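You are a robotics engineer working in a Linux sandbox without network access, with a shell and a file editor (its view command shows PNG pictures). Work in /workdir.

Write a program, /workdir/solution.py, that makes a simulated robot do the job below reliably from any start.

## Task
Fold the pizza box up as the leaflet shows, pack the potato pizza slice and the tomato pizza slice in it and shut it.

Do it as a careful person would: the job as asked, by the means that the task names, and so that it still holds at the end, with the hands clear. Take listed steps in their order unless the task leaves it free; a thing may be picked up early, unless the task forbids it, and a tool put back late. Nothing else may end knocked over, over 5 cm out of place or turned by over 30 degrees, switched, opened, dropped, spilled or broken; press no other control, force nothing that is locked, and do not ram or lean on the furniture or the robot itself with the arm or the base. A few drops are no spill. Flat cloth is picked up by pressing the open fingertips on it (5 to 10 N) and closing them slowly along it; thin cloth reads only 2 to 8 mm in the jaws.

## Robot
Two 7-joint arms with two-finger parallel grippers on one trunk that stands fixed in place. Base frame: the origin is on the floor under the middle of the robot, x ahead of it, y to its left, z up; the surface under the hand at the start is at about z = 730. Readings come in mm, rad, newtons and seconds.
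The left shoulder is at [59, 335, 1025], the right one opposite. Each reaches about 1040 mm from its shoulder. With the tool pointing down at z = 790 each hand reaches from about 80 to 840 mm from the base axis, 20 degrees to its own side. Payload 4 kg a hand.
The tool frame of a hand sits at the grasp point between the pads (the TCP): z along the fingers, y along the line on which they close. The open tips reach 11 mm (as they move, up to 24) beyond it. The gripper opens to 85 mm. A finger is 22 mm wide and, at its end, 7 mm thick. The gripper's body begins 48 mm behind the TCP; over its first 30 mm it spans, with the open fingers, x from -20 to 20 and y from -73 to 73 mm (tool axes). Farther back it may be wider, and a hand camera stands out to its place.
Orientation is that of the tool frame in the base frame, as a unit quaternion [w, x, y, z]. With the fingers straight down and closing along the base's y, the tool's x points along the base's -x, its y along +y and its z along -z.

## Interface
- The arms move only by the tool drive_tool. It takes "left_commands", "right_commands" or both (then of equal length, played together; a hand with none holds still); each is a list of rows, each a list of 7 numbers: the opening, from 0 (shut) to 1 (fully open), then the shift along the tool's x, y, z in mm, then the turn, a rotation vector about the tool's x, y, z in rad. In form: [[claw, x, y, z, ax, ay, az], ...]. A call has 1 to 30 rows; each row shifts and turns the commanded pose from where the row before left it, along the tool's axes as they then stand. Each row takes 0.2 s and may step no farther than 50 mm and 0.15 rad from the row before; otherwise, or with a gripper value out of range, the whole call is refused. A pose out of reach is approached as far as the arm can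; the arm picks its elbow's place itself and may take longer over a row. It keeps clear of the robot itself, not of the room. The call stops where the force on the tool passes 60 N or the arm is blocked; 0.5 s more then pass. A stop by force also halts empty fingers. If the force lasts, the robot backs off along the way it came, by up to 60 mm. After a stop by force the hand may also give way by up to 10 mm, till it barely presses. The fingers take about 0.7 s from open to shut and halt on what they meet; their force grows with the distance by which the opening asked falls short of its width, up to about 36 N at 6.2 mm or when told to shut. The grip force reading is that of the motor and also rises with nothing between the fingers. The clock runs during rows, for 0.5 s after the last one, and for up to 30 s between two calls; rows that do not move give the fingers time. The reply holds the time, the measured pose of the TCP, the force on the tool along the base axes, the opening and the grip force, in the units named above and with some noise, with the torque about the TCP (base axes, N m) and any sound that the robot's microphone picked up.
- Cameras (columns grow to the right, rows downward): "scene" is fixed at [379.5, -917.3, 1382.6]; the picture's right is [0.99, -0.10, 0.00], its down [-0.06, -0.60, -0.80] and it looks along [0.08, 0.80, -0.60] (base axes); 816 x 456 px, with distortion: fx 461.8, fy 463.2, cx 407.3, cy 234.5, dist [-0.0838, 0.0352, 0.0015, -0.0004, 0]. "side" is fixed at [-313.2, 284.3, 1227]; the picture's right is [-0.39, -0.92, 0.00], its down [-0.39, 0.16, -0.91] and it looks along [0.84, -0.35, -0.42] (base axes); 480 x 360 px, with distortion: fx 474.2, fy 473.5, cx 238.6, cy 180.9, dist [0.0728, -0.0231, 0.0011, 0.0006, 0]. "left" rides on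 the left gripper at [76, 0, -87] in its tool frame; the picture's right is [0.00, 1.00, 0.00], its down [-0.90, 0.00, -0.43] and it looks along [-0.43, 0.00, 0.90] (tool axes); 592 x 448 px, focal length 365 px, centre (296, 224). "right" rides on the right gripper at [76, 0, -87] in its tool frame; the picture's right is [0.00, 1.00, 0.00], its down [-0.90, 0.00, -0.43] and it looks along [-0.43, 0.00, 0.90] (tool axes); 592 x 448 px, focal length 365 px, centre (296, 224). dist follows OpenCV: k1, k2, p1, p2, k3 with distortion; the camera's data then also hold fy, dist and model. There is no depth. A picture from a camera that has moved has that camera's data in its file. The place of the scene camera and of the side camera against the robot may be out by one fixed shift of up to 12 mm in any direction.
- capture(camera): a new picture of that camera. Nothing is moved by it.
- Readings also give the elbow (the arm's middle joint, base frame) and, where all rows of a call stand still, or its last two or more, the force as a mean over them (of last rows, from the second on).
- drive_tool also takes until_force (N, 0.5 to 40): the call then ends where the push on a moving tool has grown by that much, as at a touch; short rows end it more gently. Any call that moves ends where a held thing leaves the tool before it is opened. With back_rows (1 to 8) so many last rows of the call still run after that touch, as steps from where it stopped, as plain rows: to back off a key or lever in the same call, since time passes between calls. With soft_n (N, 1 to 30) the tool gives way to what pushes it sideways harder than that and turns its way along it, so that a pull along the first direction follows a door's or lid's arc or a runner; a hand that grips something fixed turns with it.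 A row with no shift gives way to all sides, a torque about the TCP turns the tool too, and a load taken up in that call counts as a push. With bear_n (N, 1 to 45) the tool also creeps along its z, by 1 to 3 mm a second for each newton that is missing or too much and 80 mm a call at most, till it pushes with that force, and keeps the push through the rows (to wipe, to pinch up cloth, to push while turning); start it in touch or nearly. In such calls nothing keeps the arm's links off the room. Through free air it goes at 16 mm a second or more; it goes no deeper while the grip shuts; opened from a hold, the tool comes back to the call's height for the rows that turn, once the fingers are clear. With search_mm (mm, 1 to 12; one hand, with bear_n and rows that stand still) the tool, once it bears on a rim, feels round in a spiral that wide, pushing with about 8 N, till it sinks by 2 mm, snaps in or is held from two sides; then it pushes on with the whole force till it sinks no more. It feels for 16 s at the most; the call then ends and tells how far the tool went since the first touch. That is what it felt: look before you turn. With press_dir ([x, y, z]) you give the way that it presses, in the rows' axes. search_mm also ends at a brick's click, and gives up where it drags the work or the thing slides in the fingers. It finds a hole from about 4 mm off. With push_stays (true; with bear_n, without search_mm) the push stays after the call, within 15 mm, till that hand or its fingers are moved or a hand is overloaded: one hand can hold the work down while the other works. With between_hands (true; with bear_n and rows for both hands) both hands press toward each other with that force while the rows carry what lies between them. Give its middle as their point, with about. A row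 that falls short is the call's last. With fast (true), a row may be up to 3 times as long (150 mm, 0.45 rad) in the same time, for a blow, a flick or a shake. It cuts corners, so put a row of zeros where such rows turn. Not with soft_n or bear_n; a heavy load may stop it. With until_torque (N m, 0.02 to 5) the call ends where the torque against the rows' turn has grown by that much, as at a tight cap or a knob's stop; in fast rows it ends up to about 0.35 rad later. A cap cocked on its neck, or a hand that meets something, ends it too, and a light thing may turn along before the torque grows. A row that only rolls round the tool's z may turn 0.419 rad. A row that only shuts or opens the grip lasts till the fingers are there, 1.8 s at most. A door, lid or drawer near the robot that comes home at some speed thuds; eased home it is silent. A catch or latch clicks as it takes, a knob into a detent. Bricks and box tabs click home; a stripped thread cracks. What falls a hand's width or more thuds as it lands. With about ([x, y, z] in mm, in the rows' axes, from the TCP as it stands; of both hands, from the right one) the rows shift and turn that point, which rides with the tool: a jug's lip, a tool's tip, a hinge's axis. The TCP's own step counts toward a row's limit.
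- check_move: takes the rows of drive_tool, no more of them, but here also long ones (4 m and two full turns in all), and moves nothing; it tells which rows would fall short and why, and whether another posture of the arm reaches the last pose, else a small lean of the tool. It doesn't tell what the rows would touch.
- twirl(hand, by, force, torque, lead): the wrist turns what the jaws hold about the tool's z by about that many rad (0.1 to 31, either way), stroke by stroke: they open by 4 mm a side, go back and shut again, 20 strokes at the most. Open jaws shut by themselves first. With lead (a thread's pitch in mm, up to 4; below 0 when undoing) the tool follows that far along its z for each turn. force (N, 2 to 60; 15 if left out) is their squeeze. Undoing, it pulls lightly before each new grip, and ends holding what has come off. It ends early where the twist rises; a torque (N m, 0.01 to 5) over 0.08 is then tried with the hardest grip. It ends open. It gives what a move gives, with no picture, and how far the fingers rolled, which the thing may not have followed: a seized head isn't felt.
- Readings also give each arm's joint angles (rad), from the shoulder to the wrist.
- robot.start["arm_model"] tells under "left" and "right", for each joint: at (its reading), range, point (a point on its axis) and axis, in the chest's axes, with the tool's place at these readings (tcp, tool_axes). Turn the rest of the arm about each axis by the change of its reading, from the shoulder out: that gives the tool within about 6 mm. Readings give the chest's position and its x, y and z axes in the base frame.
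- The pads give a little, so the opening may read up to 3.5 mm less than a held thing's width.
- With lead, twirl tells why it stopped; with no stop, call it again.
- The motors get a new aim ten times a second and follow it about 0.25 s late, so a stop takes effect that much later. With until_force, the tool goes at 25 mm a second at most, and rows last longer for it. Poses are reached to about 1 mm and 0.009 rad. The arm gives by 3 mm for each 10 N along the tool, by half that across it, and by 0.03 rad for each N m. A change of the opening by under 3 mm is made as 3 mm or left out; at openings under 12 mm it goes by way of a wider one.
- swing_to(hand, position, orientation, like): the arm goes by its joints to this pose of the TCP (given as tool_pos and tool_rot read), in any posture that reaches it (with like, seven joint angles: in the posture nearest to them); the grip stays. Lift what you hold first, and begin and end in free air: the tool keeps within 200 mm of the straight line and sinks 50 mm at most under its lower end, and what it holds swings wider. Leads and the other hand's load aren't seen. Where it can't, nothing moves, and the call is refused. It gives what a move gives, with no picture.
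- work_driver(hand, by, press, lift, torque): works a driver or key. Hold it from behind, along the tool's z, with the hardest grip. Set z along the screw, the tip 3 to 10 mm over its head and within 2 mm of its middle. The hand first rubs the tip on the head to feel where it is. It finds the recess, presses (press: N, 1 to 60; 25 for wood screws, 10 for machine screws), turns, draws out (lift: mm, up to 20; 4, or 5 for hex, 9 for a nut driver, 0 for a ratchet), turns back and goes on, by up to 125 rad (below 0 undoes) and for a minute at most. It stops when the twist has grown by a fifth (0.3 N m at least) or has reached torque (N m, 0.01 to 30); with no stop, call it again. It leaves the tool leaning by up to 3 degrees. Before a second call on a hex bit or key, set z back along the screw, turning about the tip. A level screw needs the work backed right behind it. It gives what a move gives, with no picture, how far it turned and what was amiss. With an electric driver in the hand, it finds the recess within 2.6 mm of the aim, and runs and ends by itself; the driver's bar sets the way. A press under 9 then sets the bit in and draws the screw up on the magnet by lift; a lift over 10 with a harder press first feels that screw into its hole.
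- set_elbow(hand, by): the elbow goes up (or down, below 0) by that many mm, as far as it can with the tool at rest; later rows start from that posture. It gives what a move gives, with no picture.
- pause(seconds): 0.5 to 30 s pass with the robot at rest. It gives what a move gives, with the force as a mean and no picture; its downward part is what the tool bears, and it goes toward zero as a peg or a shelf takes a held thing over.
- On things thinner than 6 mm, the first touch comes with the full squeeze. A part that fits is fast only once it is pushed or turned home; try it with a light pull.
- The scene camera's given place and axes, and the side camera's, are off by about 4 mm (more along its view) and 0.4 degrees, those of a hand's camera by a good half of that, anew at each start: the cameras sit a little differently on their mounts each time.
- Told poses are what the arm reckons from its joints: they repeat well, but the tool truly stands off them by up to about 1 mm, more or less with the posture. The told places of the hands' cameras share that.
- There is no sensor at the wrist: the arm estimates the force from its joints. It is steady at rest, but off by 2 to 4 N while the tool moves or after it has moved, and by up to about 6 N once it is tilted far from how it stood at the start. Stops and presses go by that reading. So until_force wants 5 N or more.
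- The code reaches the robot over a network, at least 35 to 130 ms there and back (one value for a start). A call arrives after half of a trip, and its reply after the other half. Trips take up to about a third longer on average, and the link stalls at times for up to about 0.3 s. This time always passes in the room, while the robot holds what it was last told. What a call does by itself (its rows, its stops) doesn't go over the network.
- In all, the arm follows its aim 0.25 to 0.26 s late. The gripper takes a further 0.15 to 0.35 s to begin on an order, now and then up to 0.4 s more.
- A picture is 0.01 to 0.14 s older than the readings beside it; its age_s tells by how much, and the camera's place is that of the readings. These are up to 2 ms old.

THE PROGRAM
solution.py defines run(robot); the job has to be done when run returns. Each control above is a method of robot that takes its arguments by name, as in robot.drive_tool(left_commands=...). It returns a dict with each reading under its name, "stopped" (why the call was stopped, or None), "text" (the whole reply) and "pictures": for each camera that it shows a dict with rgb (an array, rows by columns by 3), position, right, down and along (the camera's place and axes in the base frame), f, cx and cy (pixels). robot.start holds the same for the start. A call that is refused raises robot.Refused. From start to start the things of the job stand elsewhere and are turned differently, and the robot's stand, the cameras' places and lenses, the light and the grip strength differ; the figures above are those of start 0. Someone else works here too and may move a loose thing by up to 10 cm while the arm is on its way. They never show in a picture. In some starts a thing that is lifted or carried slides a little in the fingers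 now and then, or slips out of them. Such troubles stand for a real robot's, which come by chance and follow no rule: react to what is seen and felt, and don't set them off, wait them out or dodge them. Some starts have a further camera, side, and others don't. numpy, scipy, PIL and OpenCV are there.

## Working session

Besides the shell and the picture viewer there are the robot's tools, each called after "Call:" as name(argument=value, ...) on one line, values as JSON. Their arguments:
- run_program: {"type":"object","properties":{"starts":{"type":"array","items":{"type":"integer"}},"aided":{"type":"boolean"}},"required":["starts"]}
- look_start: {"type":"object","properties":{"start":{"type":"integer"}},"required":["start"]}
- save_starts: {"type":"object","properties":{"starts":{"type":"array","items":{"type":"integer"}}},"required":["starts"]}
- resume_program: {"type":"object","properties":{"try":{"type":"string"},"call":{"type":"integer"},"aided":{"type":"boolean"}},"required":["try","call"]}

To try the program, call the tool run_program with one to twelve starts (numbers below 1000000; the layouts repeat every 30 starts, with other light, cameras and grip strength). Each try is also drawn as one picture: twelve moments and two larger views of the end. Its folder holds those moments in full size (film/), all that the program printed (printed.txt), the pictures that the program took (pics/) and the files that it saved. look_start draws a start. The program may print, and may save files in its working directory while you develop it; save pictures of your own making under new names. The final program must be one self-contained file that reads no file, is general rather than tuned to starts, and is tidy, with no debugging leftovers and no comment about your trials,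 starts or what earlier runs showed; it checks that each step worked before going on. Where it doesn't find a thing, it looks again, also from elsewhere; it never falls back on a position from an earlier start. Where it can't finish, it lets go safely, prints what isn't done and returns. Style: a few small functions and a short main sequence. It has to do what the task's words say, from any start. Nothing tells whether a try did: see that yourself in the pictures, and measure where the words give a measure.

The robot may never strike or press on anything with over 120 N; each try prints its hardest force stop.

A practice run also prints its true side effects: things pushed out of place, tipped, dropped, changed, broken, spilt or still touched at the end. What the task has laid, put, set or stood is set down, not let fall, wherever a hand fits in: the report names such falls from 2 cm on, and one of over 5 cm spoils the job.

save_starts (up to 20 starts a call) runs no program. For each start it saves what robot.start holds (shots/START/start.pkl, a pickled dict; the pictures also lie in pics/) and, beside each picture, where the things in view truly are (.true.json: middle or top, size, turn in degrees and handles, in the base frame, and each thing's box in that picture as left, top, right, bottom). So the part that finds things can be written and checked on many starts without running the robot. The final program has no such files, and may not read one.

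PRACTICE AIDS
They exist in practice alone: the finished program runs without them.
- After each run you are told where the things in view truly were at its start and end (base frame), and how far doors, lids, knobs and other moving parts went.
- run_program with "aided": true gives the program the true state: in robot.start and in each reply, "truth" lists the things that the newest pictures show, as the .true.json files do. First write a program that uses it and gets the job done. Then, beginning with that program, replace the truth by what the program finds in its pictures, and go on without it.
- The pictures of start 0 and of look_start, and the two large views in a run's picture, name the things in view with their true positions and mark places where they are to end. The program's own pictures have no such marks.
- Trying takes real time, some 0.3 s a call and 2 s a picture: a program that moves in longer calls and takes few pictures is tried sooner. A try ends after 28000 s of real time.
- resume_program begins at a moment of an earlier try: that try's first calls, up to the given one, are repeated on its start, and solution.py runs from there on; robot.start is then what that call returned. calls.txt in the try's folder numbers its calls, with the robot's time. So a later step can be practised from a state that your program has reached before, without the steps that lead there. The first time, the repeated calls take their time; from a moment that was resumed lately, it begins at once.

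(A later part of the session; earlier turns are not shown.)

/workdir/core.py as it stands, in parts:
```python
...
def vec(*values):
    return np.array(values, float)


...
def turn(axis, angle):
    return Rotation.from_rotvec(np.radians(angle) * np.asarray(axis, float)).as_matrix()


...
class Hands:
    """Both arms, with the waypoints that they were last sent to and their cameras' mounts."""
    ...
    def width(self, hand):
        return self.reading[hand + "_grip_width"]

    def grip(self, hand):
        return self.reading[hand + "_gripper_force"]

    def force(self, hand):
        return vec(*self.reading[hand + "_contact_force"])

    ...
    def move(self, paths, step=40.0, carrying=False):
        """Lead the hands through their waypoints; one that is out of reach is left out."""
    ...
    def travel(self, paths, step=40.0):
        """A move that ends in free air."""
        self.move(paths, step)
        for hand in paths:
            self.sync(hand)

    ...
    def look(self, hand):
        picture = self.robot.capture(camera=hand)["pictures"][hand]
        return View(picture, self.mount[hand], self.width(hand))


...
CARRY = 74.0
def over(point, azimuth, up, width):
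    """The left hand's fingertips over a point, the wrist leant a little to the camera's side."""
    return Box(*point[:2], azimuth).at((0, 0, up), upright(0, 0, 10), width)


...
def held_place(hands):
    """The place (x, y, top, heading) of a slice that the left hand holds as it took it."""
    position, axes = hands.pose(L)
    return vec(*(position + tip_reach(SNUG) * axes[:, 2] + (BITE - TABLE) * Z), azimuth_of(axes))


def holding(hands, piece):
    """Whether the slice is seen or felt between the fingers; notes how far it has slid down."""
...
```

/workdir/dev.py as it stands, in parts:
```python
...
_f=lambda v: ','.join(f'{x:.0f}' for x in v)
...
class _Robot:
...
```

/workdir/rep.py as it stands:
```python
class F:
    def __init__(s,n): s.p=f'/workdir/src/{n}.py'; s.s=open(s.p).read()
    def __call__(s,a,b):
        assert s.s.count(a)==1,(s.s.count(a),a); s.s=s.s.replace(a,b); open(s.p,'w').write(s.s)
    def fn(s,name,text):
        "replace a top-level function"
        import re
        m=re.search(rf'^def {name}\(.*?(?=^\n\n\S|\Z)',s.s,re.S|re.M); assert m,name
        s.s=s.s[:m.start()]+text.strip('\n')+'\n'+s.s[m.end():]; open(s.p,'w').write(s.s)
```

```bash
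cd /workdir && echo "45,25" > x9.par
```

```text
(no output)
```

Call:
resume_program(try="077_start121", call=246, aided=true)

```text
start 121: the program ran to its end; ended at 571 s after 8 calls; force stops 0; side effects: pizza slice is still touched; picture: runs/079_start121/film.png
truly, at the start (base frame, mm): pizza box middle [367.0, -233.0, 731.0], turned 175.0 degrees; potato pizza slice middle [443.0, 205.0, 754.0], turned -77.0 degrees; pizza box inside top [366.0, -235.0, 733.0], turned 175.0 degrees; tomato pizza slice middle [461.0, 117.0, 754.0], turned -82.0 degrees; pizza box left side middle [478.0, -242.0, 731.0], turned to 0.0 degrees (shut 90.0, open 0.0); pizza box left back ear middle [468.0, -358.0, 731.0], turned to 0.0 degrees (shut 90.0, open 0.0); small serving board middle [452.0, 161.0, 736.0], turned -79.0 degrees; pizza box back wall middle [357.0, -350.0, 731.0], turned to -0.0 degrees (shut 90.0, open 0.0); pizza box left front ear middle [487.0, -125.0, 731.0], turned to -0.0 degrees (shut 90.0, open 0.0); pizza box leaflet middle [732.0, -265.0, 863.0], turned -82.0 degrees; pizza box front wall middle [376.0, -117.0, 731.0], turned to -0.0 degrees (shut 90.0, open 0.0); pizza box inner wall middle [381.0, -61.0, 731.0], turned to 0.0 degrees (shut 90.0, open 0.0); pizza box wall top middle [378.0, -89.0, 731.0], turned to -0.0 degrees (shut 90.0, open 0.0); pizza box left lid wing middle [449.0, -472.0, 731.0], turned to 0.0 degrees (shut 90.0, open 0.0); pizza box right side middle [255.0, -224.0, 731.0], turned to 0.0 degrees (shut 90.0, open 0.0); pizza box lid middle [348.0, -461.0, 731.0], turned to 0.0 degrees (shut 90.0, open 0.0)
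truly, at the end (base frame, mm): pizza box middle [425.0, -237.0, 731.0], turned 175.0 degrees; potato pizza slice middle [390.0, -232.0, 809.0], turned -5.0 degrees; pizza box inside top [425.0, -238.0, 733.0], turned 175.0 degrees; tomato pizza slice middle [461.0, 117.0, 754.0], turned -82.0 degrees; pizza box right side middle [338.0, -229.0, 757.0], turned to 89.1 degrees (shut 90.0, open 0.0); pizza box wall top middle [432.0, -148.0, 782.0], turned to 88.6 degrees (shut 90.0, open 0.0); pizza box inner wall middle [432.0, -152.0, 757.0], turned to 90.5 degrees (shut 90.0, open 0.0); pizza box right back ear middle [358.0, -321.0, 757.0], turned to 87.8 degrees (shut 90.0, open 0.0); pizza box left side middle [511.0, -244.0, 757.0], turned to 89.1 degrees (shut 90.0, open 0.0); pizza box back wall middle [415.0, -351.0, 742.0], turned to 25.3 degrees (shut 90.0, open 0.0); pizza box left back ear middle [476.0, -330.0, 757.0], turned to 89.0 degrees (shut 90.0, open 0.0); pizza box right lid wing middle [325.0, -422.0, 825.0], turned to 86.8 degrees (shut 90.0, open 0.0); pizza box lid middle [407.0, -439.0, 808.0], turned to 14.4 degrees (shut 90.0, open 0.0); pizza box left lid wing middle [491.0, -436.0, 825.0], turned to 87.3 degrees (shut 90.0, open 0.0); pizza box lid flap middle [402.0, -503.0, 884.0], turned to 58.6 degrees (shut 90.0, open 0.0); pizza box leaflet middle [732.0, -265.0, 863.0], turned -82.0 degrees
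truly, parts that move: pizza box left side turns from 90 (shut) to 0 (open) degrees: 0 at the start, 0 to 89.1 on the way, 89.1 at the end; pizza box left back ear turns from 90 (shut) to 0 (open) degrees: 0 at the start, 0 to 89 on the way, 89 at the end; pizza box back wall turns from 90 (shut) to 0 (open) degrees: -0 at the start, -0 to 25.3 on the way, 25.3 at the end; pizza box left front ear turns from 90 (shut) to 0 (open) degrees: -0 at the start, -0 to -0 on the way, -0 at the end; pizza box front wall turns from 90 (shut) to 0 (open) degrees: -0 at the start, -0 to -0 on the way, -0 at the end; pizza box inner wall turns from 90 (shut) to 0 (open) degrees: 0 at the start, 0 to 90.5 on the way, 90.5 at the end; pizza box wall top turns from 90 (shut) to 0 (open) degrees: -0 at the start, -0 to 88.6 on the way, 88.6 at the end; pizza box left lid wing turns from 90 (shut) to 0 (open) degrees: 0 at the start, 0 to 87.3 on the way, 87.3 at the end
start t558.5 w57.7 g0.1 hand 441,203,33,15 rel 2,1,1 tilt 0 None
 play t560.9 w45.2 g3.3 hand 442,203,34,15 rel 2,0,0 tilt 0 None
 play t562.5 w44.7 g3.5 hand 442,204,89,15 rel 2,-0,1 tilt 1 None
lifted t562.5 w44.7 g3.5 hand 442,204,89,15 rel 2,-0,1 tilt 1 None
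 play t567.0 w44.7 g2.8 hand 390,-234,88,85 rel 1,0,1 tilt 1 None
carried t567.0 w44.7 g2.8 hand 390,-234,88,85 rel 1,1,1 tilt 1 None
waited t570.8 w44.7 g2.7 hand 390,-234,88,85 rel 2,0,1 tilt 1 None
```

```bash
cd /workdir && cat > x9.py <<'P'

def run(robot):
    W,N=eval(open('/workdir/x9.par').read())
    robot=_Robot(robot); H=Hands(robot); p=held_place(H); az=p[3]
    def say(tag):
        t=_T['potato pizza slice']; hp=held_place(H)
        print(tag,f"t{H.reading['clock']:.1f} w{H.width(L):.1f} g{H.grip(L):.1f} Fz{H.force(L)[2]:.1f} hand",_f(hp),'rel',_f((vec(*t['centre'])-hp[:3]-(0,0,720))@turn(Z,hp[3])),'tilt',t['tilt'],(H.reading['stopped'] or '')[:20])
    _play=Hands.play
    def play(s,rows):
        r=_play(s,rows); say(' '); return r
    Hands.play=play
    H.look(L); say('start')
    at=partial(over,p,az)
    H.move({L:[(*H.aim[L][:2],W)]*5})
    H.travel({L:[at(up,W) for up in (34,CARRY)]},15); H.look(L)
    for q in np.linspace((*p[:2],az),(389,-234,85),N+1)[1:]:
        H.move({L:[over(q,q[2],CARRY,W)]},25)
P
echo "47.5,9" > x9.par; ./build x9.py
```

```text
1313 core.py
```

Call:
resume_program(try="077_start121", call=246, aided=true)

```text
start 121: the program ran to its end; ended at 574 s after 13 calls; force stops 0; side effects: pizza slice is still touched; picture: runs/080_start121/film.png
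truly, at the start (base frame, mm): pizza box middle [367.0, -233.0, 731.0], turned 175.0 degrees; potato pizza slice middle [443.0, 205.0, 754.0], turned -77.0 degrees; pizza box inside top [366.0, -235.0, 733.0], turned 175.0 degrees; tomato pizza slice middle [461.0, 117.0, 754.0], turned -82.0 degrees; pizza box left side middle [478.0, -242.0, 731.0], turned to 0.0 degrees (shut 90.0, open 0.0); pizza box left back ear middle [468.0, -358.0, 731.0], turned to 0.0 degrees (shut 90.0, open 0.0); small serving board middle [452.0, 161.0, 736.0], turned -79.0 degrees; pizza box back wall middle [357.0, -350.0, 731.0], turned to -0.0 degrees (shut 90.0, open 0.0); pizza box left front ear middle [487.0, -125.0, 731.0], turned to -0.0 degrees (shut 90.0, open 0.0); pizza box leaflet middle [732.0, -265.0, 863.0], turned -82.0 degrees; pizza box front wall middle [376.0, -117.0, 731.0], turned to -0.0 degrees (shut 90.0, open 0.0); pizza box inner wall middle [381.0, -61.0, 731.0], turned to 0.0 degrees (shut 90.0, open 0.0); pizza box wall top middle [378.0, -89.0, 731.0], turned to -0.0 degrees (shut 90.0, open 0.0); pizza box left lid wing middle [449.0, -472.0, 731.0], turned to 0.0 degrees (shut 90.0, open 0.0); pizza box right side middle [255.0, -224.0, 731.0], turned to 0.0 degrees (shut 90.0, open 0.0); pizza box lid middle [348.0, -461.0, 731.0], turned to 0.0 degrees (shut 90.0, open 0.0)
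truly, at the end (base frame, mm): pizza box middle [425.0, -237.0, 731.0], turned 175.0 degrees; potato pizza slice middle [390.0, -233.0, 809.0], turned -5.0 degrees; pizza box inside top [425.0, -238.0, 733.0], turned 175.0 degrees; tomato pizza slice middle [461.0, 117.0, 754.0], turned -82.0 degrees; pizza box right side middle [338.0, -229.0, 757.0], turned to 89.1 degrees (shut 90.0, open 0.0); pizza box wall top middle [432.0, -148.0, 782.0], turned to 88.6 degrees (shut 90.0, open 0.0); pizza box inner wall middle [432.0, -152.0, 757.0], turned to 90.5 degrees (shut 90.0, open 0.0); pizza box right back ear middle [358.0, -321.0, 757.0], turned to 87.8 degrees (shut 90.0, open 0.0); pizza box left side middle [511.0, -244.0, 757.0], turned to 89.1 degrees (shut 90.0, open 0.0); pizza box back wall middle [415.0, -351.0, 742.0], turned to 25.3 degrees (shut 90.0, open 0.0); pizza box left back ear middle [476.0, -330.0, 757.0], turned to 89.0 degrees (shut 90.0, open 0.0); pizza box right lid wing middle [325.0, -422.0, 825.0], turned to 86.8 degrees (shut 90.0, open 0.0); pizza box lid middle [407.0, -439.0, 808.0], turned to 14.4 degrees (shut 90.0, open 0.0); pizza box left lid wing middle [491.0, -436.0, 825.0], turned to 87.3 degrees (shut 90.0, open 0.0); pizza box lid flap middle [402.0, -503.0, 884.0], turned to 58.6 degrees (shut 90.0, open 0.0); pizza box leaflet middle [732.0, -265.0, 863.0], turned -82.0 degrees
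truly, parts that move: pizza box left side turns from 90 (shut) to 0 (open) degrees: 0 at the start, 0 to 89.1 on the way, 89.1 at the end; pizza box left back ear turns from 90 (shut) to 0 (open) degrees: 0 at the start, 0 to 89 on the way, 89 at the end; pizza box back wall turns from 90 (shut) to 0 (open) degrees: -0 at the start, -0 to 25.3 on the way, 25.3 at the end; pizza box left front ear turns from 90 (shut) to 0 (open) degrees: -0 at the start, -0 to -0 on the way, -0 at the end; pizza box front wall turns from 90 (shut) to 0 (open) degrees: -0 at the start, -0 to -0 on the way, -0 at the end; pizza box inner wall turns from 90 (shut) to 0 (open) degrees: 0 at the start, 0 to 90.5 on the way, 90.5 at the end; pizza box wall top turns from 90 (shut) to 0 (open) degrees: -0 at the start, -0 to 88.6 on the way, 88.6 at the end; pizza box left lid wing turns from 90 (shut) to 0 (open) degrees: 0 at the start, 0 to 87.3 on the way, 87.3 at the end
start t558.5 w57.7 g0.1 Fz-0.8 hand 441,203,33,15 rel 2,1,1 tilt 0 
  t560.7 w48.1 g1.3 Fz0.9 hand 441,203,33,15 rel 3,-0,1 tilt 0 
  t562.5 w48.1 g1.3 Fz-0.6 hand 442,204,89,15 rel 2,-0,0 tilt 1 
  t563.6 w48.1 g1.4 Fz-0.4 hand 436,154,89,23 rel 1,0,1 tilt 1 
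  t564.6 w48.1 g1.7 Fz-0.9 hand 429,106,89,31 rel 2,0,1 tilt 1 
  t565.8 w48.1 g0.8 Fz0.4 hand 424,57,89,38 rel 2,-0,0 tilt 1 
  t566.7 w48.1 g1.6 Fz-0.2 hand 418,9,89,46 rel 1,1,0 tilt 1 
  t568.0 w48.1 g0.9 Fz-1.0 hand 413,-40,89,54 rel 2,-0,1 tilt 0 
  t569.1 w48.1 g1.7 Fz-1.2 hand 406,-89,88,62 rel 2,0,1 tilt 1 
  t570.1 w48.1 g1.3 Fz-0.6 hand 402,-136,88,70 rel 2,0,1 tilt 1 
  t571.9 w48.1 g1.2 Fz-0.4 hand 396,-186,89,77 rel 2,1,0 tilt 1 
  t573.7 w48.1 g1.6 Fz-0.7 hand 390,-235,88,85 rel 2,0,1 tilt 1
```

```bash
cd /workdir && echo "47.5,1" > x9.par
```

```text
(no output)
```

Call:
resume_program(try="077_start121", call=246, aided=true)

```text
start 121: the program ran to its end; ended at 567 s after 5 calls; force stops 0; side effects: pizza slice is still touched; picture: runs/081_start121/film.png
truly, at the start (base frame, mm): pizza box middle [367.0, -233.0, 731.0], turned 175.0 degrees; potato pizza slice middle [443.0, 205.0, 754.0], turned -77.0 degrees; pizza box inside top [366.0, -235.0, 733.0], turned 175.0 degrees; tomato pizza slice middle [461.0, 117.0, 754.0], turned -82.0 degrees; pizza box left side middle [478.0, -242.0, 731.0], turned to 0.0 degrees (shut 90.0, open 0.0); pizza box left back ear middle [468.0, -358.0, 731.0], turned to 0.0 degrees (shut 90.0, open 0.0); small serving board middle [452.0, 161.0, 736.0], turned -79.0 degrees; pizza box back wall middle [357.0, -350.0, 731.0], turned to -0.0 degrees (shut 90.0, open 0.0); pizza box left front ear middle [487.0, -125.0, 731.0], turned to -0.0 degrees (shut 90.0, open 0.0); pizza box leaflet middle [732.0, -265.0, 863.0], turned -82.0 degrees; pizza box front wall middle [376.0, -117.0, 731.0], turned to -0.0 degrees (shut 90.0, open 0.0); pizza box inner wall middle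 [381.0, -61.0, 731.0], turned to 0.0 degrees (shut 90.0, open 0.0); pizza box wall top middle [378.0, -89.0, 731.0], turned to -0.0 degrees (shut 90.0, open 0.0); pizza box left lid wing middle [449.0, -472.0, 731.0], turned to 0.0 degrees (shut 90.0, open 0.0); pizza box right side middle [255.0, -224.0, 731.0], turned to 0.0 degrees (shut 90.0, open 0.0); pizza box lid middle [348.0, -461.0, 731.0], turned to 0.0 degrees (shut 90.0, open 0.0)
truly, at the end (base frame, mm): pizza box middle [425.0, -237.0, 731.0], turned 175.0 degrees; potato pizza slice middle [389.0, -233.0, 808.0], turned -5.0 degrees; pizza box inside top [425.0, -238.0, 733.0], turned 175.0 degrees; tomato pizza slice middle [461.0, 117.0, 754.0], turned -82.0 degrees; pizza box right side middle [338.0, -229.0, 757.0], turned to 89.1 degrees (shut 90.0, open 0.0); pizza box wall top middle [432.0, -148.0, 782.0], turned to 88.6 degrees (shut 90.0, open 0.0); pizza box inner wall middle [432.0, -152.0, 757.0], turned to 90.5 degrees (shut 90.0, open 0.0); pizza box right back ear middle [358.0, -321.0, 757.0], turned to 87.8 degrees (shut 90.0, open 0.0); pizza box left side middle [511.0, -244.0, 757.0], turned to 89.1 degrees (shut 90.0, open 0.0); pizza box back wall middle [415.0, -351.0, 742.0], turned to 25.3 degrees (shut 90.0, open 0.0); pizza box left back ear middle [476.0, -330.0, 757.0], turned to 89.0 degrees (shut 90.0, open 0.0); pizza box right lid wing middle [325.0, -422.0, 825.0], turned to 86.8 degrees (shut 90.0, open 0.0); pizza box lid middle [407.0, -439.0, 808.0], turned to 14.4 degrees (shut 90.0, open 0.0); pizza box left lid wing middle [491.0, -436.0, 825.0], turned to 87.3 degrees (shut 90.0, open 0.0); pizza box lid flap middle [402.0, -503.0, 884.0], turned to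 58.6 degrees (shut 90.0, open 0.0); pizza box leaflet middle [732.0, -265.0, 863.0], turned -82.0 degrees
truly, parts that move: pizza box left side turns from 90 (shut) to 0 (open) degrees: 0 at the start, 0 to 89.1 on the way, 89.1 at the end; pizza box left back ear turns from 90 (shut) to 0 (open) degrees: 0 at the start, 0 to 89 on the way, 89 at the end; pizza box back wall turns from 90 (shut) to 0 (open) degrees: -0 at the start, -0 to 25.3 on the way, 25.3 at the end; pizza box left front ear turns from 90 (shut) to 0 (open) degrees: -0 at the start, -0 to -0 on the way, -0 at the end; pizza box front wall turns from 90 (shut) to 0 (open) degrees: -0 at the start, -0 to -0 on the way, -0 at the end; pizza box inner wall turns from 90 (shut) to 0 (open) degrees: 0 at the start, 0 to 90.5 on the way, 90.5 at the end; pizza box wall top turns from 90 (shut) to 0 (open) degrees: -0 at the start, -0 to 88.6 on the way, 88.6 at the end; pizza box left lid wing turns from 90 (shut) to 0 (open) degrees: 0 at the start, 0 to 87.3 on the way, 87.3 at the end
start t558.5 w57.7 g0.1 Fz-0.8 hand 441,203,33,15 rel 2,1,1 tilt 0 
  t560.7 w48.1 g1.3 Fz0.7 hand 441,203,33,15 rel 3,-0,1 tilt 0 
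  t562.5 w48.1 g1.3 Fz-0.3 hand 442,204,89,15 rel 2,-0,0 tilt 1 
  t566.8 w48.1 g1.4 Fz-0.1 hand 390,-234,87,85 rel 2,1,1 tilt 1
```

```bash
cd /workdir && python3 - <<'P'
from rep import F
f=F('e_slices')
f("BITE = 15.0","BITE = 19.0")
f("CARRY = 74.0","CARRY = 70.0")
f("np.arange(0, 13, 2)","np.arange(0, 17, 2)")
f('''"""Close in on a slice, see that it is still there, and lift it; whether it is held."""''','''"""Close in on a slice, see that it is still there, and lift it; whether it is held well."""''')
f('''    return holding(hands, piece)


def set_down''','''    return holding(hands, piece) and piece.slid < 5


def set_down''')
f("    for _ in range(6):\n        locate","    for _ in range(8):\n        locate")
P
./build
```

```text
1313 core.py
```

Call:
run_program(starts=[121,62,86,124,125,126], aided=true)

```text
start 121: the program ran to its end; ended at 606 s after 279 calls; force stops 0; side effects: none; picture: runs/082_start121/film.png
truly, at the start (base frame, mm): pizza box middle [367.0, -233.0, 731.0], turned 175.0 degrees; potato pizza slice middle [443.0, 205.0, 754.0], turned -77.0 degrees; pizza box inside top [366.0, -235.0, 733.0], turned 175.0 degrees; tomato pizza slice middle [461.0, 117.0, 754.0], turned -82.0 degrees; pizza box left side middle [478.0, -242.0, 731.0], turned to 0.0 degrees (shut 90.0, open 0.0); pizza box left back ear middle [468.0, -358.0, 731.0], turned to 0.0 degrees (shut 90.0, open 0.0); small serving board middle [452.0, 161.0, 736.0], turned -79.0 degrees; pizza box back wall middle [357.0, -350.0, 731.0], turned to -0.0 degrees (shut 90.0, open 0.0); pizza box left front ear middle [487.0, -125.0, 731.0], turned to -0.0 degrees (shut 90.0, open 0.0); pizza box leaflet middle [732.0, -265.0,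 863.0], turned -82.0 degrees; pizza box front wall middle [376.0, -117.0, 731.0], turned to -0.0 degrees (shut 90.0, open 0.0); pizza box inner wall middle [381.0, -61.0, 731.0], turned to 0.0 degrees (shut 90.0, open 0.0); pizza box wall top middle [378.0, -89.0, 731.0], turned to -0.0 degrees (shut 90.0, open 0.0); pizza box left lid wing middle [449.0, -472.0, 731.0], turned to 0.0 degrees (shut 90.0, open 0.0); pizza box right side middle [255.0, -224.0, 731.0], turned to 0.0 degrees (shut 90.0, open 0.0); pizza box lid middle [348.0, -461.0, 731.0], turned to 0.0 degrees (shut 90.0, open 0.0)
truly, at the end (base frame, mm): pizza box middle [427.0, -235.0, 731.0], turned 175.0 degrees; potato pizza slice middle [391.0, -235.0, 745.0], turned -5.0 degrees; pizza box inside top [426.0, -237.0, 733.0], turned 175.0 degrees; tomato pizza slice middle [461.0, -242.0, 745.0], turned -4.0 degrees; pizza box wall top middle [434.0, -147.0, 782.0], turned to 87.2 degrees (shut 90.0, open 0.0); pizza box front wall middle [434.0, -144.0, 757.0], turned to 89.4 degrees (shut 90.0, open 0.0); pizza box inner wall middle [433.0, -151.0, 757.0], turned to 92.0 degrees (shut 90.0, open 0.0); pizza box lid flap middle [433.0, -155.0, 754.0], turned to 85.1 degrees (shut 90.0, open 0.0); pizza box left front ear middle [491.0, -152.0, 757.0], turned to 89.6 degrees (shut 90.0, open 0.0); pizza box right front ear middle [376.0, -143.0, 757.0], turned to 89.6 degrees (shut 90.0, open 0.0); pizza box lid middle [426.0, -242.0, 778.0], turned to 94.6 degrees (shut 90.0, open 0.0); pizza box left lid wing middle [509.0, -246.0, 759.0], turned to 87.9 degrees (shut 90.0, open 0.0); pizza box right lid wing middle [344.0, -233.0, 759.0], turned to 87.9 degrees (shut 90.0, open 0.0);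 pizza box left side middle [513.0, -242.0, 757.0], turned to 89.6 degrees (shut 90.0, open 0.0); pizza box right side middle [340.0, -228.0, 757.0], turned to 89.6 degrees (shut 90.0, open 0.0); pizza box back wall middle [419.0, -328.0, 757.0], turned to 87.6 degrees (shut 90.0, open 0.0)
truly, parts that move: pizza box left side turns from 90 (shut) to 0 (open) degrees: 0 at the start, 0 to 142.2 on the way, 89.6 at the end; pizza box left back ear turns from 90 (shut) to 0 (open) degrees: 0 at the start, -15.2 to 162.6 on the way, 89.6 at the end; pizza box back wall turns from 90 (shut) to 0 (open) degrees: -0 at the start, -1.3 to 90.5 on the way, 87.6 at the end; pizza box left front ear turns from 90 (shut) to 0 (open) degrees: -0 at the start, -15.2 to 161.4 on the way, 89.6 at the end; pizza box front wall turns from 90 (shut) to 0 (open) degrees: -0 at the start, -0.2 to 91.7 on the way, 89.4 at the end; pizza box inner wall turns from 90 (shut) to 0 (open) degrees: 0 at the start, 0 to 151.9 on the way, 92 at the end; pizza box wall top turns from 90 (shut) to 0 (open) degrees: -0 at the start, -1.4 to 90.4 on the way, 87.2 at the end; pizza box left lid wing turns from 90 (shut) to 0 (open) degrees: 0 at the start, 0 to 146.5 on the way, 87.9 at the end

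start 62: the program ran to its end; ended at 686 s after 321 calls; force stops 0; side effects: none; picture: runs/082_start62/film.png
truly, at the start (base frame, mm): pizza box middle [411.0, -180.0, 731.0], turned -156.0 degrees; potato pizza slice middle [416.0, 159.0, 754.0], turned 61.0 degrees; pizza box inside top [412.0, -181.0, 733.0], turned -156.0 degrees; tomato pizza slice middle [462.0, 236.0, 754.0], turned 56.0 degrees; small serving board middle [439.0, 198.0, 736.0], turned 59.0 degrees; pizza box left side middle [513.0, -134.0, 731.0], turned to 0.0 degrees (shut 90.0, open 0.0); pizza box left back ear middle [561.0, -240.0, 731.0], turned to 0.0 degrees (shut 90.0, open 0.0); pizza box back wall middle [459.0, -286.0, 731.0], turned to -0.0 degrees (shut 90.0, open 0.0); pizza box leaflet middle [758.0, -177.0, 863.0], turned -75.0 degrees; pizza box left front ear middle [464.0, -27.0, 731.0], turned to -0.0 degrees (shut 90.0, open 0.0); pizza box left lid wing middle [599.0, -349.0, 731.0], turned to 0.0 degrees (shut 90.0, open 0.0); pizza box lid middle [505.0, -388.0, 731.0], turned to 0.0 degrees (shut 90.0, open 0.0); pizza box front wall middle [363.0, -73.0, 731.0], turned to -0.0 degrees (shut 90.0, open 0.0); pizza box right side middle [309.0, -226.0, 731.0], turned to 0.0 degrees (shut 90.0, open 0.0); pizza box right back ear middle [357.0, -332.0, 731.0], turned to 0.0 degrees (shut 90.0, open 0.0); pizza box inner wall middle [340.0, -22.0, 731.0], turned to 0.0 degrees (shut 90.0, open 0.0)
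truly, at the end (base frame, mm): pizza box middle [431.0, -206.0, 731.0], turned 179.0 degrees; potato pizza slice middle [395.0, -210.0, 745.0], turned 179.0 degrees; pizza box inside top [431.0, -207.0, 733.0], turned 179.0 degrees; tomato pizza slice middle [466.0, -209.0, 745.0], turned 179.0 degrees; pizza box wall top middle [434.0, -117.0, 782.0], turned to 86.0 degrees (shut 90.0, open 0.0); pizza box front wall middle [434.0, -114.0, 757.0], turned to 89.5 degrees (shut 90.0, open 0.0); pizza box inner wall middle [433.0, -121.0, 757.0], turned to 93.4 degrees (shut 90.0, open 0.0); pizza box lid flap middle [433.0, -125.0, 754.0], turned to 84.8 degrees (shut 90.0, open 0.0); pizza box left front ear middle [491.0, -119.0, 757.0], turned to 89.6 degrees (shut 90.0, open 0.0); pizza box right front ear middle [376.0, -116.0, 757.0], turned to 89.6 degrees (shut 90.0, open 0.0); pizza box lid middle [431.0, -213.0, 778.0], turned to 94.6 degrees (shut 90.0, open 0.0); pizza box left lid wing middle [514.0, -212.0, 759.0], turned to 87.9 degrees (shut 90.0, open 0.0); pizza box right lid wing middle [349.0, -208.0, 759.0], turned to 87.9 degrees (shut 90.0, open 0.0); pizza box left side middle [518.0, -208.0, 757.0], turned to 89.6 degrees (shut 90.0, open 0.0); pizza box right side middle [345.0, -203.0, 757.0], turned to 89.6 degrees (shut 90.0, open 0.0); pizza box back wall middle [429.0, -298.0, 757.0], turned to 87.6 degrees (shut 90.0, open 0.0)
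truly, parts that move: pizza box left side turns from 90 (shut) to 0 (open) degrees: 0 at the start, 0 to 142.3 on the way, 89.6 at the end; pizza box left back ear turns from 90 (shut) to 0 (open) degrees: 0 at the start, -15.9 to 162 on the way, 89.6 at the end; pizza box back wall turns from 90 (shut) to 0 (open) degrees: -0 at the start, -1.3 to 90.6 on the way, 87.6 at the end; pizza box left front ear turns from 90 (shut) to 0 (open) degrees: -0 at the start, -15.9 to 164.5 on the way, 89.6 at the end; pizza box left lid wing turns from 90 (shut) to 0 (open) degrees: 0 at the start, 0 to 144.2 on the way, 87.9 at the end; pizza box lid turns from 90 (shut) to 0 (open) degrees: 0 at the start, -0.2 to 94.6 on the way, 94.6 at the end; pizza box front wall turns from 90 (shut) to 0 (open) degrees: -0 at the start, -0.5 to 90.8 on the way, 89.5 at the end; pizza box right side turns from 90 (shut) to 0 (open) degrees: 0 at the start, 0 to 142.1 on the way, 89.6 at the end

start 86: the program ran to its end; ended at 593 s after 277 calls; force stops 0; side effects: none; picture: runs/082_start86/film.png
truly, at the start (base frame, mm): pizza box middle [391.0, -158.0, 731.0], turned -180.0 degrees; potato pizza slice middle [302.0, 172.0, 754.0], turned -23.0 degrees; pizza box inside top [391.0, -160.0, 733.0], turned -180.0 degrees; tomato pizza slice middle [384.0, 134.0, 754.0], turned -28.0 degrees; pizza box left back ear middle [503.0, -273.0, 731.0], turned to 0.0 degrees (shut 90.0, open 0.0); pizza box left lid wing middle [494.0, -389.0, 731.0], turned to 0.0 degrees (shut 90.0, open 0.0); pizza box leaflet middle [689.0, -131.0, 863.0], turned -101.0 degrees; pizza box back wall middle [391.0, -275.0, 731.0], turned to -0.0 degrees (shut 90.0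, open 0.0); pizza box lid middle [392.0, -386.0, 731.0], turned to 0.0 degrees (shut 90.0, open 0.0); pizza box left side middle [502.0, -157.0, 731.0], turned to 0.0 degrees (shut 90.0, open 0.0); small serving board middle [343.0, 153.0, 736.0], turned -25.0 degrees; pizza box lid flap middle [393.0, -493.0, 731.0], turned to 0.0 degrees (shut 90.0, open 0.0); pizza box inner wall middle [389.0, 15.0, 731.0], turned to 0.0 degrees (shut 90.0, open 0.0); pizza box right lid wing middle [291.0, -390.0, 731.0], turned to 0.0 degrees (shut 90.0, open 0.0); pizza box right back ear middle [280.0, -275.0, 731.0], turned to 0.0 degrees (shut 90.0, open 0.0); pizza box wall top middle [389.0, -13.0, 731.0], turned to -0.0 degrees (shut 90.0, open 0.0)
truly, at the end (base frame, mm): pizza box middle [383.0, -299.0, 731.0], turned 177.0 degrees; potato pizza slice middle [349.0, -299.0, 745.0], turned -3.0 degrees; pizza box inside top [383.0, -300.0, 733.0], turned 177.0 degrees; pizza box wall top middle [388.0, -210.0, 782.0], turned to 86.2 degrees (shut 90.0, open 0.0); pizza box front wall middle [388.0, -207.0, 757.0], turned to 89.5 degrees (shut 90.0, open 0.0); pizza box inner wall middle [387.0, -214.0, 757.0], turned to 93.7 degrees (shut 90.0, open 0.0); pizza box lid flap middle [387.0, -218.0, 755.0], turned to 84.7 degrees (shut 90.0, open 0.0); pizza box left front ear middle [445.0, -214.0, 757.0], turned to 89.6 degrees (shut 90.0, open 0.0); pizza box lid middle [382.0, -306.0, 779.0], turned to 94.3 degrees (shut 90.0, open 0.0); pizza box left lid wing middle [465.0, -308.0, 759.0], turned to 87.9 degrees (shut 90.0, open 0.0); pizza box right lid wing middle [300.0, -299.0, 759.0], turned to 87.9 degrees (shut 90.0, open 0.0); pizza box left side middle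 [469.0, -303.0, 757.0], turned to 89.6 degrees (shut 90.0, open 0.0); pizza box right side middle [296.0, -294.0, 757.0], turned to 89.6 degrees (shut 90.0, open 0.0); pizza box back wall middle [378.0, -391.0, 757.0], turned to 87.6 degrees (shut 90.0, open 0.0); pizza box left back ear middle [437.0, -390.0, 757.0], turned to 89.7 degrees (shut 90.0, open 0.0); pizza box right back ear middle [319.0, -384.0, 757.0], turned to 89.7 degrees (shut 90.0, open 0.0)
truly, parts that move: pizza box left back ear turns from 90 (shut) to 0 (open) degrees: 0 at the start, -15.8 to 162.6 on the way, 89.7 at the end; pizza box left lid wing turns from 90 (shut) to 0 (open) degrees: 0 at the start, 0 to 145.9 on the way, 87.9 at the end; pizza box back wall turns from 90 (shut) to 0 (open) degrees: -0 at the start, -0.8 to 90.6 on the way, 87.6 at the end; pizza box lid turns from 90 (shut) to 0 (open) degrees: 0 at the start, -0.2 to 94.3 on the way, 94.3 at the end; pizza box left side turns from 90 (shut) to 0 (open) degrees: 0 at the start, 0 to 142.3 on the way, 89.6 at the end; pizza box lid flap turns from 90 (shut) to 0 (open) degrees: 0 at the start, -35.7 to 108.3 on the way, 84.7 at the end; pizza box inner wall turns from 90 (shut) to 0 (open) degrees: 0 at the start, 0 to 150.5 on the way, 93.7 at the end; pizza box right lid wing turns from 90 (shut) to 0 (open) degrees: 0 at the start, 0 to 145.4 on the way, 87.9 at the end

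start 124: the program ran to its end; ended at 642 s after 298 calls; force stops 0; side effects: none; picture: runs/082_start124/film.png
truly, at the start (base frame, mm): pizza box middle [474.0, -157.0, 731.0], turned -165.0 degrees; potato pizza slice middle [354.0, 201.0, 754.0], turned -65.0 degrees; pizza box inside top [475.0, -159.0, 733.0], turned -165.0 degrees; tomato pizza slice middle [390.0, 119.0, 754.0], turned -70.0 degrees; small serving board middle [372.0, 160.0, 736.0], turned -67.0 degrees; pizza box left front ear middle [551.0, -15.0, 731.0], turned to -0.0 degrees (shut 90.0, open 0.0); pizza box inner wall middle [429.0, 10.0, 731.0], turned to 0.0 degrees (shut 90.0, open 0.0); pizza box wall top middle [437.0, -17.0, 731.0], turned to -0.0 degrees (shut 90.0, open 0.0); pizza box front wall middle [444.0, -44.0, 731.0], turned to -0.0 degrees (shut 90.0, open 0.0); pizza box back wall middle [505.0, -270.0, 731.0], turned to -0.0 degrees (shut 90.0, open 0.0); pizza box leaflet middle [749.0, -226.0, 863.0], turned -79.0 degrees; pizza box left back ear middle [612.0, -240.0, 731.0], turned to 0.0 degrees (shut 90.0, open 0.0); pizza box right back ear middle [397.0, -298.0, 731.0], turned to 0.0 degrees (shut 90.0, open 0.0); pizza box left side middle [582.0, -128.0, 731.0], turned to 0.0 degrees (shut 90.0, open 0.0); pizza box right side middle [367.0, -186.0, 731.0], turned to 0.0 degrees (shut 90.0, open 0.0); pizza box lid middle [534.0, -377.0, 731.0], turned to 0.0 degrees (shut 90.0, open 0.0)
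truly, at the end (base frame, mm): pizza box middle [431.0, -211.0, 731.0], turned 176.0 degrees; potato pizza slice middle [398.0, -210.0, 745.0], turned -4.0 degrees; pizza box inside top [431.0, -212.0, 733.0], turned 176.0 degrees; tomato pizza slice middle [467.0, -217.0, 745.0], turned -3.0 degrees; pizza box wall top middle [437.0, -122.0, 782.0], turned to 86.1 degrees (shut 90.0, open 0.0); pizza box front wall middle [437.0, -119.0, 757.0], turned to 89.5 degrees (shut 90.0, open 0.0); pizza box inner wall middle [437.0, -126.0, 757.0], turned to 94.4 degrees (shut 90.0, open 0.0); pizza box lid flap middle [437.0, -130.0, 755.0], turned to 83.9 degrees (shut 90.0, open 0.0); pizza box left front ear middle [494.0, -126.0, 757.0], turned to 89.6 degrees (shut 90.0, open 0.0); pizza box right front ear middle [380.0, -119.0, 757.0], turned to 89.6 degrees (shut 90.0, open 0.0); pizza box lid middle [431.0, -218.0, 779.0], turned to 94.3 degrees (shut 90.0, open 0.0); pizza box left lid wing middle [514.0, -220.0, 759.0], turned to 87.9 degrees (shut 90.0, open 0.0); pizza box right lid wing middle [349.0, -210.0, 759.0], turned to 87.9 degrees (shut 90.0, open 0.0); pizza box left side middle [518.0, -216.0, 757.0], turned to 89.6 degrees (shut 90.0, open 0.0); pizza box right side middle [345.0, -205.0, 757.0], turned to 89.6 degrees (shut 90.0, open 0.0); pizza box back wall middle [426.0, -303.0, 757.0], turned to 87.6 degrees (shut 90.0, open 0.0)
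truly, parts that move: pizza box left front ear turns from 90 (shut) to 0 (open) degrees: -0 at the start, -15.1 to 160.3 on the way, 89.6 at the end; pizza box inner wall turns from 90 (shut) to 0 (open) degrees: 0 at the start, 0 to 150 on the way, 94.4 at the end; pizza box wall top turns from 90 (shut) to 0 (open) degrees: -0 at the start, -1.2 to 88.4 on the way, 86.1 at the end; pizza box front wall turns from 90 (shut) to 0 (open) degrees: -0 at the start, -0.3 to 90.7 on the way, 89.5 at the end; pizza box back wall turns from 90 (shut) to 0 (open) degrees: -0 at the start, -1 to 90.5 on the way, 87.6 at the end; pizza box left back ear turns from 90 (shut) to 0 (open) degrees: 0 at the start, -15 to 161.1 on the way, 89.6 at the end; pizza box right back ear turns from 90 (shut) to 0 (open) degrees: 0 at the start, -18.4 to 164 on the way, 89.6 at the end; pizza box left side turns from 90 (shut) to 0 (open) degrees: 0 at the start, 0 to 142.1 on the way, 89.6 at the end

start 125: the program ran to its end; ended at 567 s after 252 calls; force stops 0; side effects: none; picture: runs/082_start125/film.png
truly, at the start (base frame, mm): pizza box middle [438.0, -254.0, 731.0], turned 144.0 degrees; potato pizza slice middle [558.0, 90.0, 754.0], turned -56.0 degrees; pizza box inside top [437.0, -255.0, 733.0], turned 144.0 degrees; tomato pizza slice middle [606.0, 14.0, 754.0], turned -61.0 degrees; pizza box left side middle [529.0, -319.0, 731.0], turned to -0.0 degrees (shut 90.0, open 0.0); pizza box left back ear middle [461.0, -413.0, 731.0], turned to 0.0 degrees (shut 90.0, open 0.0); pizza box back wall middle [370.0, -349.0, 731.0], turned to -0.0 degrees (shut 90.0, open 0.0); pizza box left front ear middle [597.0, -223.0, 731.0], turned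 to -0.0 degrees (shut 90.0, open 0.0); pizza box front wall middle [506.0, -159.0, 731.0], turned to -0.0 degrees (shut 90.0, open 0.0); pizza box wall top middle [522.0, -136.0, 731.0], turned to -0.0 degrees (shut 90.0, open 0.0); pizza box left lid wing middle [386.0, -502.0, 731.0], turned to 0.0 degrees (shut 90.0, open 0.0); pizza box right side middle [347.0, -189.0, 731.0], turned to 0.0 degrees (shut 90.0, open 0.0); pizza box lid middle [305.0, -440.0, 731.0], turned to 0.0 degrees (shut 90.0, open 0.0); pizza box inner wall middle [538.0, -113.0, 731.0], turned to 0.0 degrees (shut 90.0, open 0.0); pizza box right back ear middle [279.0, -284.0, 731.0], turned to 0.0 degrees (shut 90.0, open 0.0); pizza box leaflet middle [803.0, -300.0, 863.0], turned -88.0 degrees
truly, at the end (base frame, mm): pizza box middle [432.0, -242.0, 731.0], turned 173.0 degrees; potato pizza slice middle [558.0, 90.0, 754.0], turned -56.0 degrees; pizza box inside top [432.0, -244.0, 733.0], turned 173.0 degrees; tomato pizza slice middle [606.0, 14.0, 754.0], turned -61.0 degrees; pizza box wall top middle [443.0, -154.0, 782.0], turned to 88.5 degrees (shut 90.0, open 0.0); pizza box front wall middle [443.0, -151.0, 757.0], turned to 89.4 degrees (shut 90.0, open 0.0); pizza box inner wall middle [443.0, -158.0, 757.0], turned to 90.7 degrees (shut 90.0, open 0.0); pizza box right front ear middle [386.0, -147.0, 757.0], turned to 89.6 degrees (shut 90.0, open 0.0); pizza box left front ear middle [500.0, -162.0, 757.0], turned to 89.6 degrees (shut 90.0, open 0.0); pizza box right side middle [346.0, -232.0, 757.0], turned to 89.1 degrees (shut 90.0, open 0.0); pizza box left side middle [518.0, -253.0, 757.0], turned to 89.1 degrees (shut 90.0, open 0.0); pizza box right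 back ear middle [363.0, -323.0, 757.0], turned to 89.5 degrees (shut 90.0, open 0.0); pizza box left back ear middle [480.0, -338.0, 757.0], turned to 88.4 degrees (shut 90.0, open 0.0); small serving board middle [582.0, 52.0, 736.0], turned -58.0 degrees; pizza box back wall middle [418.0, -358.0, 733.0], turned to 3.3 degrees (shut 90.0, open 0.0); pizza box lid flap middle [393.0, -560.0, 781.0], turned to 59.2 degrees (shut 90.0, open 0.0)
truly, parts that move: pizza box left side turns from 90 (shut) to 0 (open) degrees: -0 at the start, -0 to 143.5 on the way, 89.1 at the end; pizza box left back ear turns from 90 (shut) to 0 (open) degrees: 0 at the start, -18.7 to 162.5 on the way, 88.4 at the end; pizza box back wall turns from 90 (shut) to 0 (open) degrees: -0 at the start, -1.5 to 90.6 on the way, 3.3 at the end; pizza box left front ear turns from 90 (shut) to 0 (open) degrees: -0 at the start, -18.7 to 161.7 on the way, 89.6 at the end; pizza box front wall turns from 90 (shut) to 0 (open) degrees: -0 at the start, -0.2 to 90.7 on the way, 89.4 at the end; pizza box wall top turns from 90 (shut) to 0 (open) degrees: -0 at the start, -1.2 to 90.7 on the way, 88.5 at the end; pizza box left lid wing turns from 90 (shut) to 0 (open) degrees: 0 at the start, 0 to 142.5 on the way, 84.5 at the end; pizza box right side turns from 90 (shut) to 0 (open) degrees: 0 at the start, 0 to 142.6 on the way, 89.1 at the end
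Stopped: the lid's flap is not folded. Not done: fold the lid, pack the potato slice, pack the tomato slice, shut the box.

start 126: the program ran to its end; ended at 709 s after 316 calls; force stops 0; side effects: none; picture: runs/082_start126/film.png
truly, at the start (base frame, mm): pizza box middle [377.0, -134.0, 731.0], turned 169.0 degrees; potato pizza slice middle [356.0, 158.0, 754.0], turned 47.0 degrees; pizza box inside top [377.0, -135.0, 733.0], turned 169.0 degrees; tomato pizza slice middle [420.0, 221.0, 754.0], turned 42.0 degrees; pizza box left side middle [487.0, -154.0, 731.0], turned to 0.0 degrees (shut 90.0, open 0.0); small serving board middle [388.0, 190.0, 736.0], turned 45.0 degrees; pizza box left front ear middle [508.0, -39.0, 731.0], turned to -0.0 degrees (shut 90.0, open 0.0); pizza box front wall middle [399.0, -19.0, 731.0], turned to -0.0 degrees (shut 90.0, open 0.0); pizza box leaflet middle [698.0, -151.0, 863.0], turned -83.0 degrees; pizza box wall top middle [404.0, 9.0, 731.0], turned to -0.0 degrees (shut 90.0, open 0.0); pizza box left back ear middle [465.0, -268.0, 731.0], turned to 0.0 degrees (shut 90.0, open 0.0); pizza box back wall middle [355.0, -248.0, 731.0], turned to -0.0 degrees (shut 90.0, open 0.0); pizza box inner wall middle [409.0, 37.0, 731.0], turned to 0.0 degrees (shut 90.0, open 0.0); pizza box right side middle [267.0, -113.0, 731.0], turned to 0.0 degrees (shut 90.0, open 0.0); pizza box right front ear middle [289.0, 3.0, 731.0], turned to -0.0 degrees (shut 90.0, open 0.0); pizza box right back ear middle [246.0, -227.0, 731.0], turned to 0.0 degrees (shut 90.0, open 0.0)
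truly, at the end (base frame, mm): pizza box middle [433.0, -200.0, 731.0], turned 174.0 degrees; potato pizza slice middle [397.0, -203.0, 745.0], turned 174.0 degrees; pizza box inside top [433.0, -201.0, 733.0], turned 174.0 degrees; tomato pizza slice middle [467.0, -208.0, 745.0], turned 174.0 degrees; pizza box wall top middle [442.0, -112.0, 782.0], turned to 90.0 degrees (shut 90.0, open 0.0); pizza box front wall middle [442.0, -108.0, 757.0], turned to 89.5 degrees (shut 90.0, open 0.0); pizza box inner wall middle [441.0, -115.0, 757.0], turned to 89.8 degrees (shut 90.0, open 0.0); pizza box lid flap middle [441.0, -120.0, 755.0], turned to 85.0 degrees (shut 90.0, open 0.0); pizza box right front ear middle [385.0, -106.0, 757.0], turned to 89.6 degrees (shut 90.0, open 0.0); pizza box left front ear middle [499.0, -117.0, 757.0], turned to 89.6 degrees (shut 90.0, open 0.0); pizza box lid middle [432.0, -206.0, 778.0], turned to 94.0 degrees (shut 90.0, open 0.0); pizza box right lid wing middle [350.0, -196.0, 759.0], turned to 87.9 degrees (shut 90.0, open 0.0); pizza box left lid wing middle [515.0, -212.0, 759.0], turned to 87.9 degrees (shut 90.0, open 0.0); pizza box right side middle [347.0, -191.0, 757.0], turned to 89.6 degrees (shut 90.0, open 0.0); pizza box left side middle [519.0, -208.0, 757.0], turned to 89.6 degrees (shut 90.0, open 0.0); pizza box back wall middle [424.0, -292.0, 757.0], turned to 88.0 degrees (shut 90.0, open 0.0)
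truly, parts that move: pizza box left side turns from 90 (shut) to 0 (open) degrees: 0 at the start, 0 to 142.6 on the way, 89.6 at the end; pizza box left front ear turns from 90 (shut) to 0 (open) degrees: -0 at the start, -16.8 to 160.9 on the way, 89.6 at the end; pizza box front wall turns from 90 (shut) to 0 (open) degrees: -0 at the start, -0.4 to 90.6 on the way, 89.5 at the end; pizza box wall top turns from 90 (shut) to 0 (open) degrees: -0 at the start, -1.3 to 94 on the way, 90 at the end; pizza box left back ear turns from 90 (shut) to 0 (open) degrees: 0 at the start, -16.7 to 161.7 on the way, 90 at the end; pizza box back wall turns from 90 (shut) to 0 (open) degrees: -0 at the start, -1.8 to 90.5 on the way, 88 at the end; pizza box inner wall turns from 90 (shut) to 0 (open) degrees: 0 at the start, 0 to 150.7 on the way, 89.8 at the end; pizza box right side turns from 90 (shut) to 0 (open) degrees: 0 at the start, 0 to 142.7 on the way, 89.6 at the end
```

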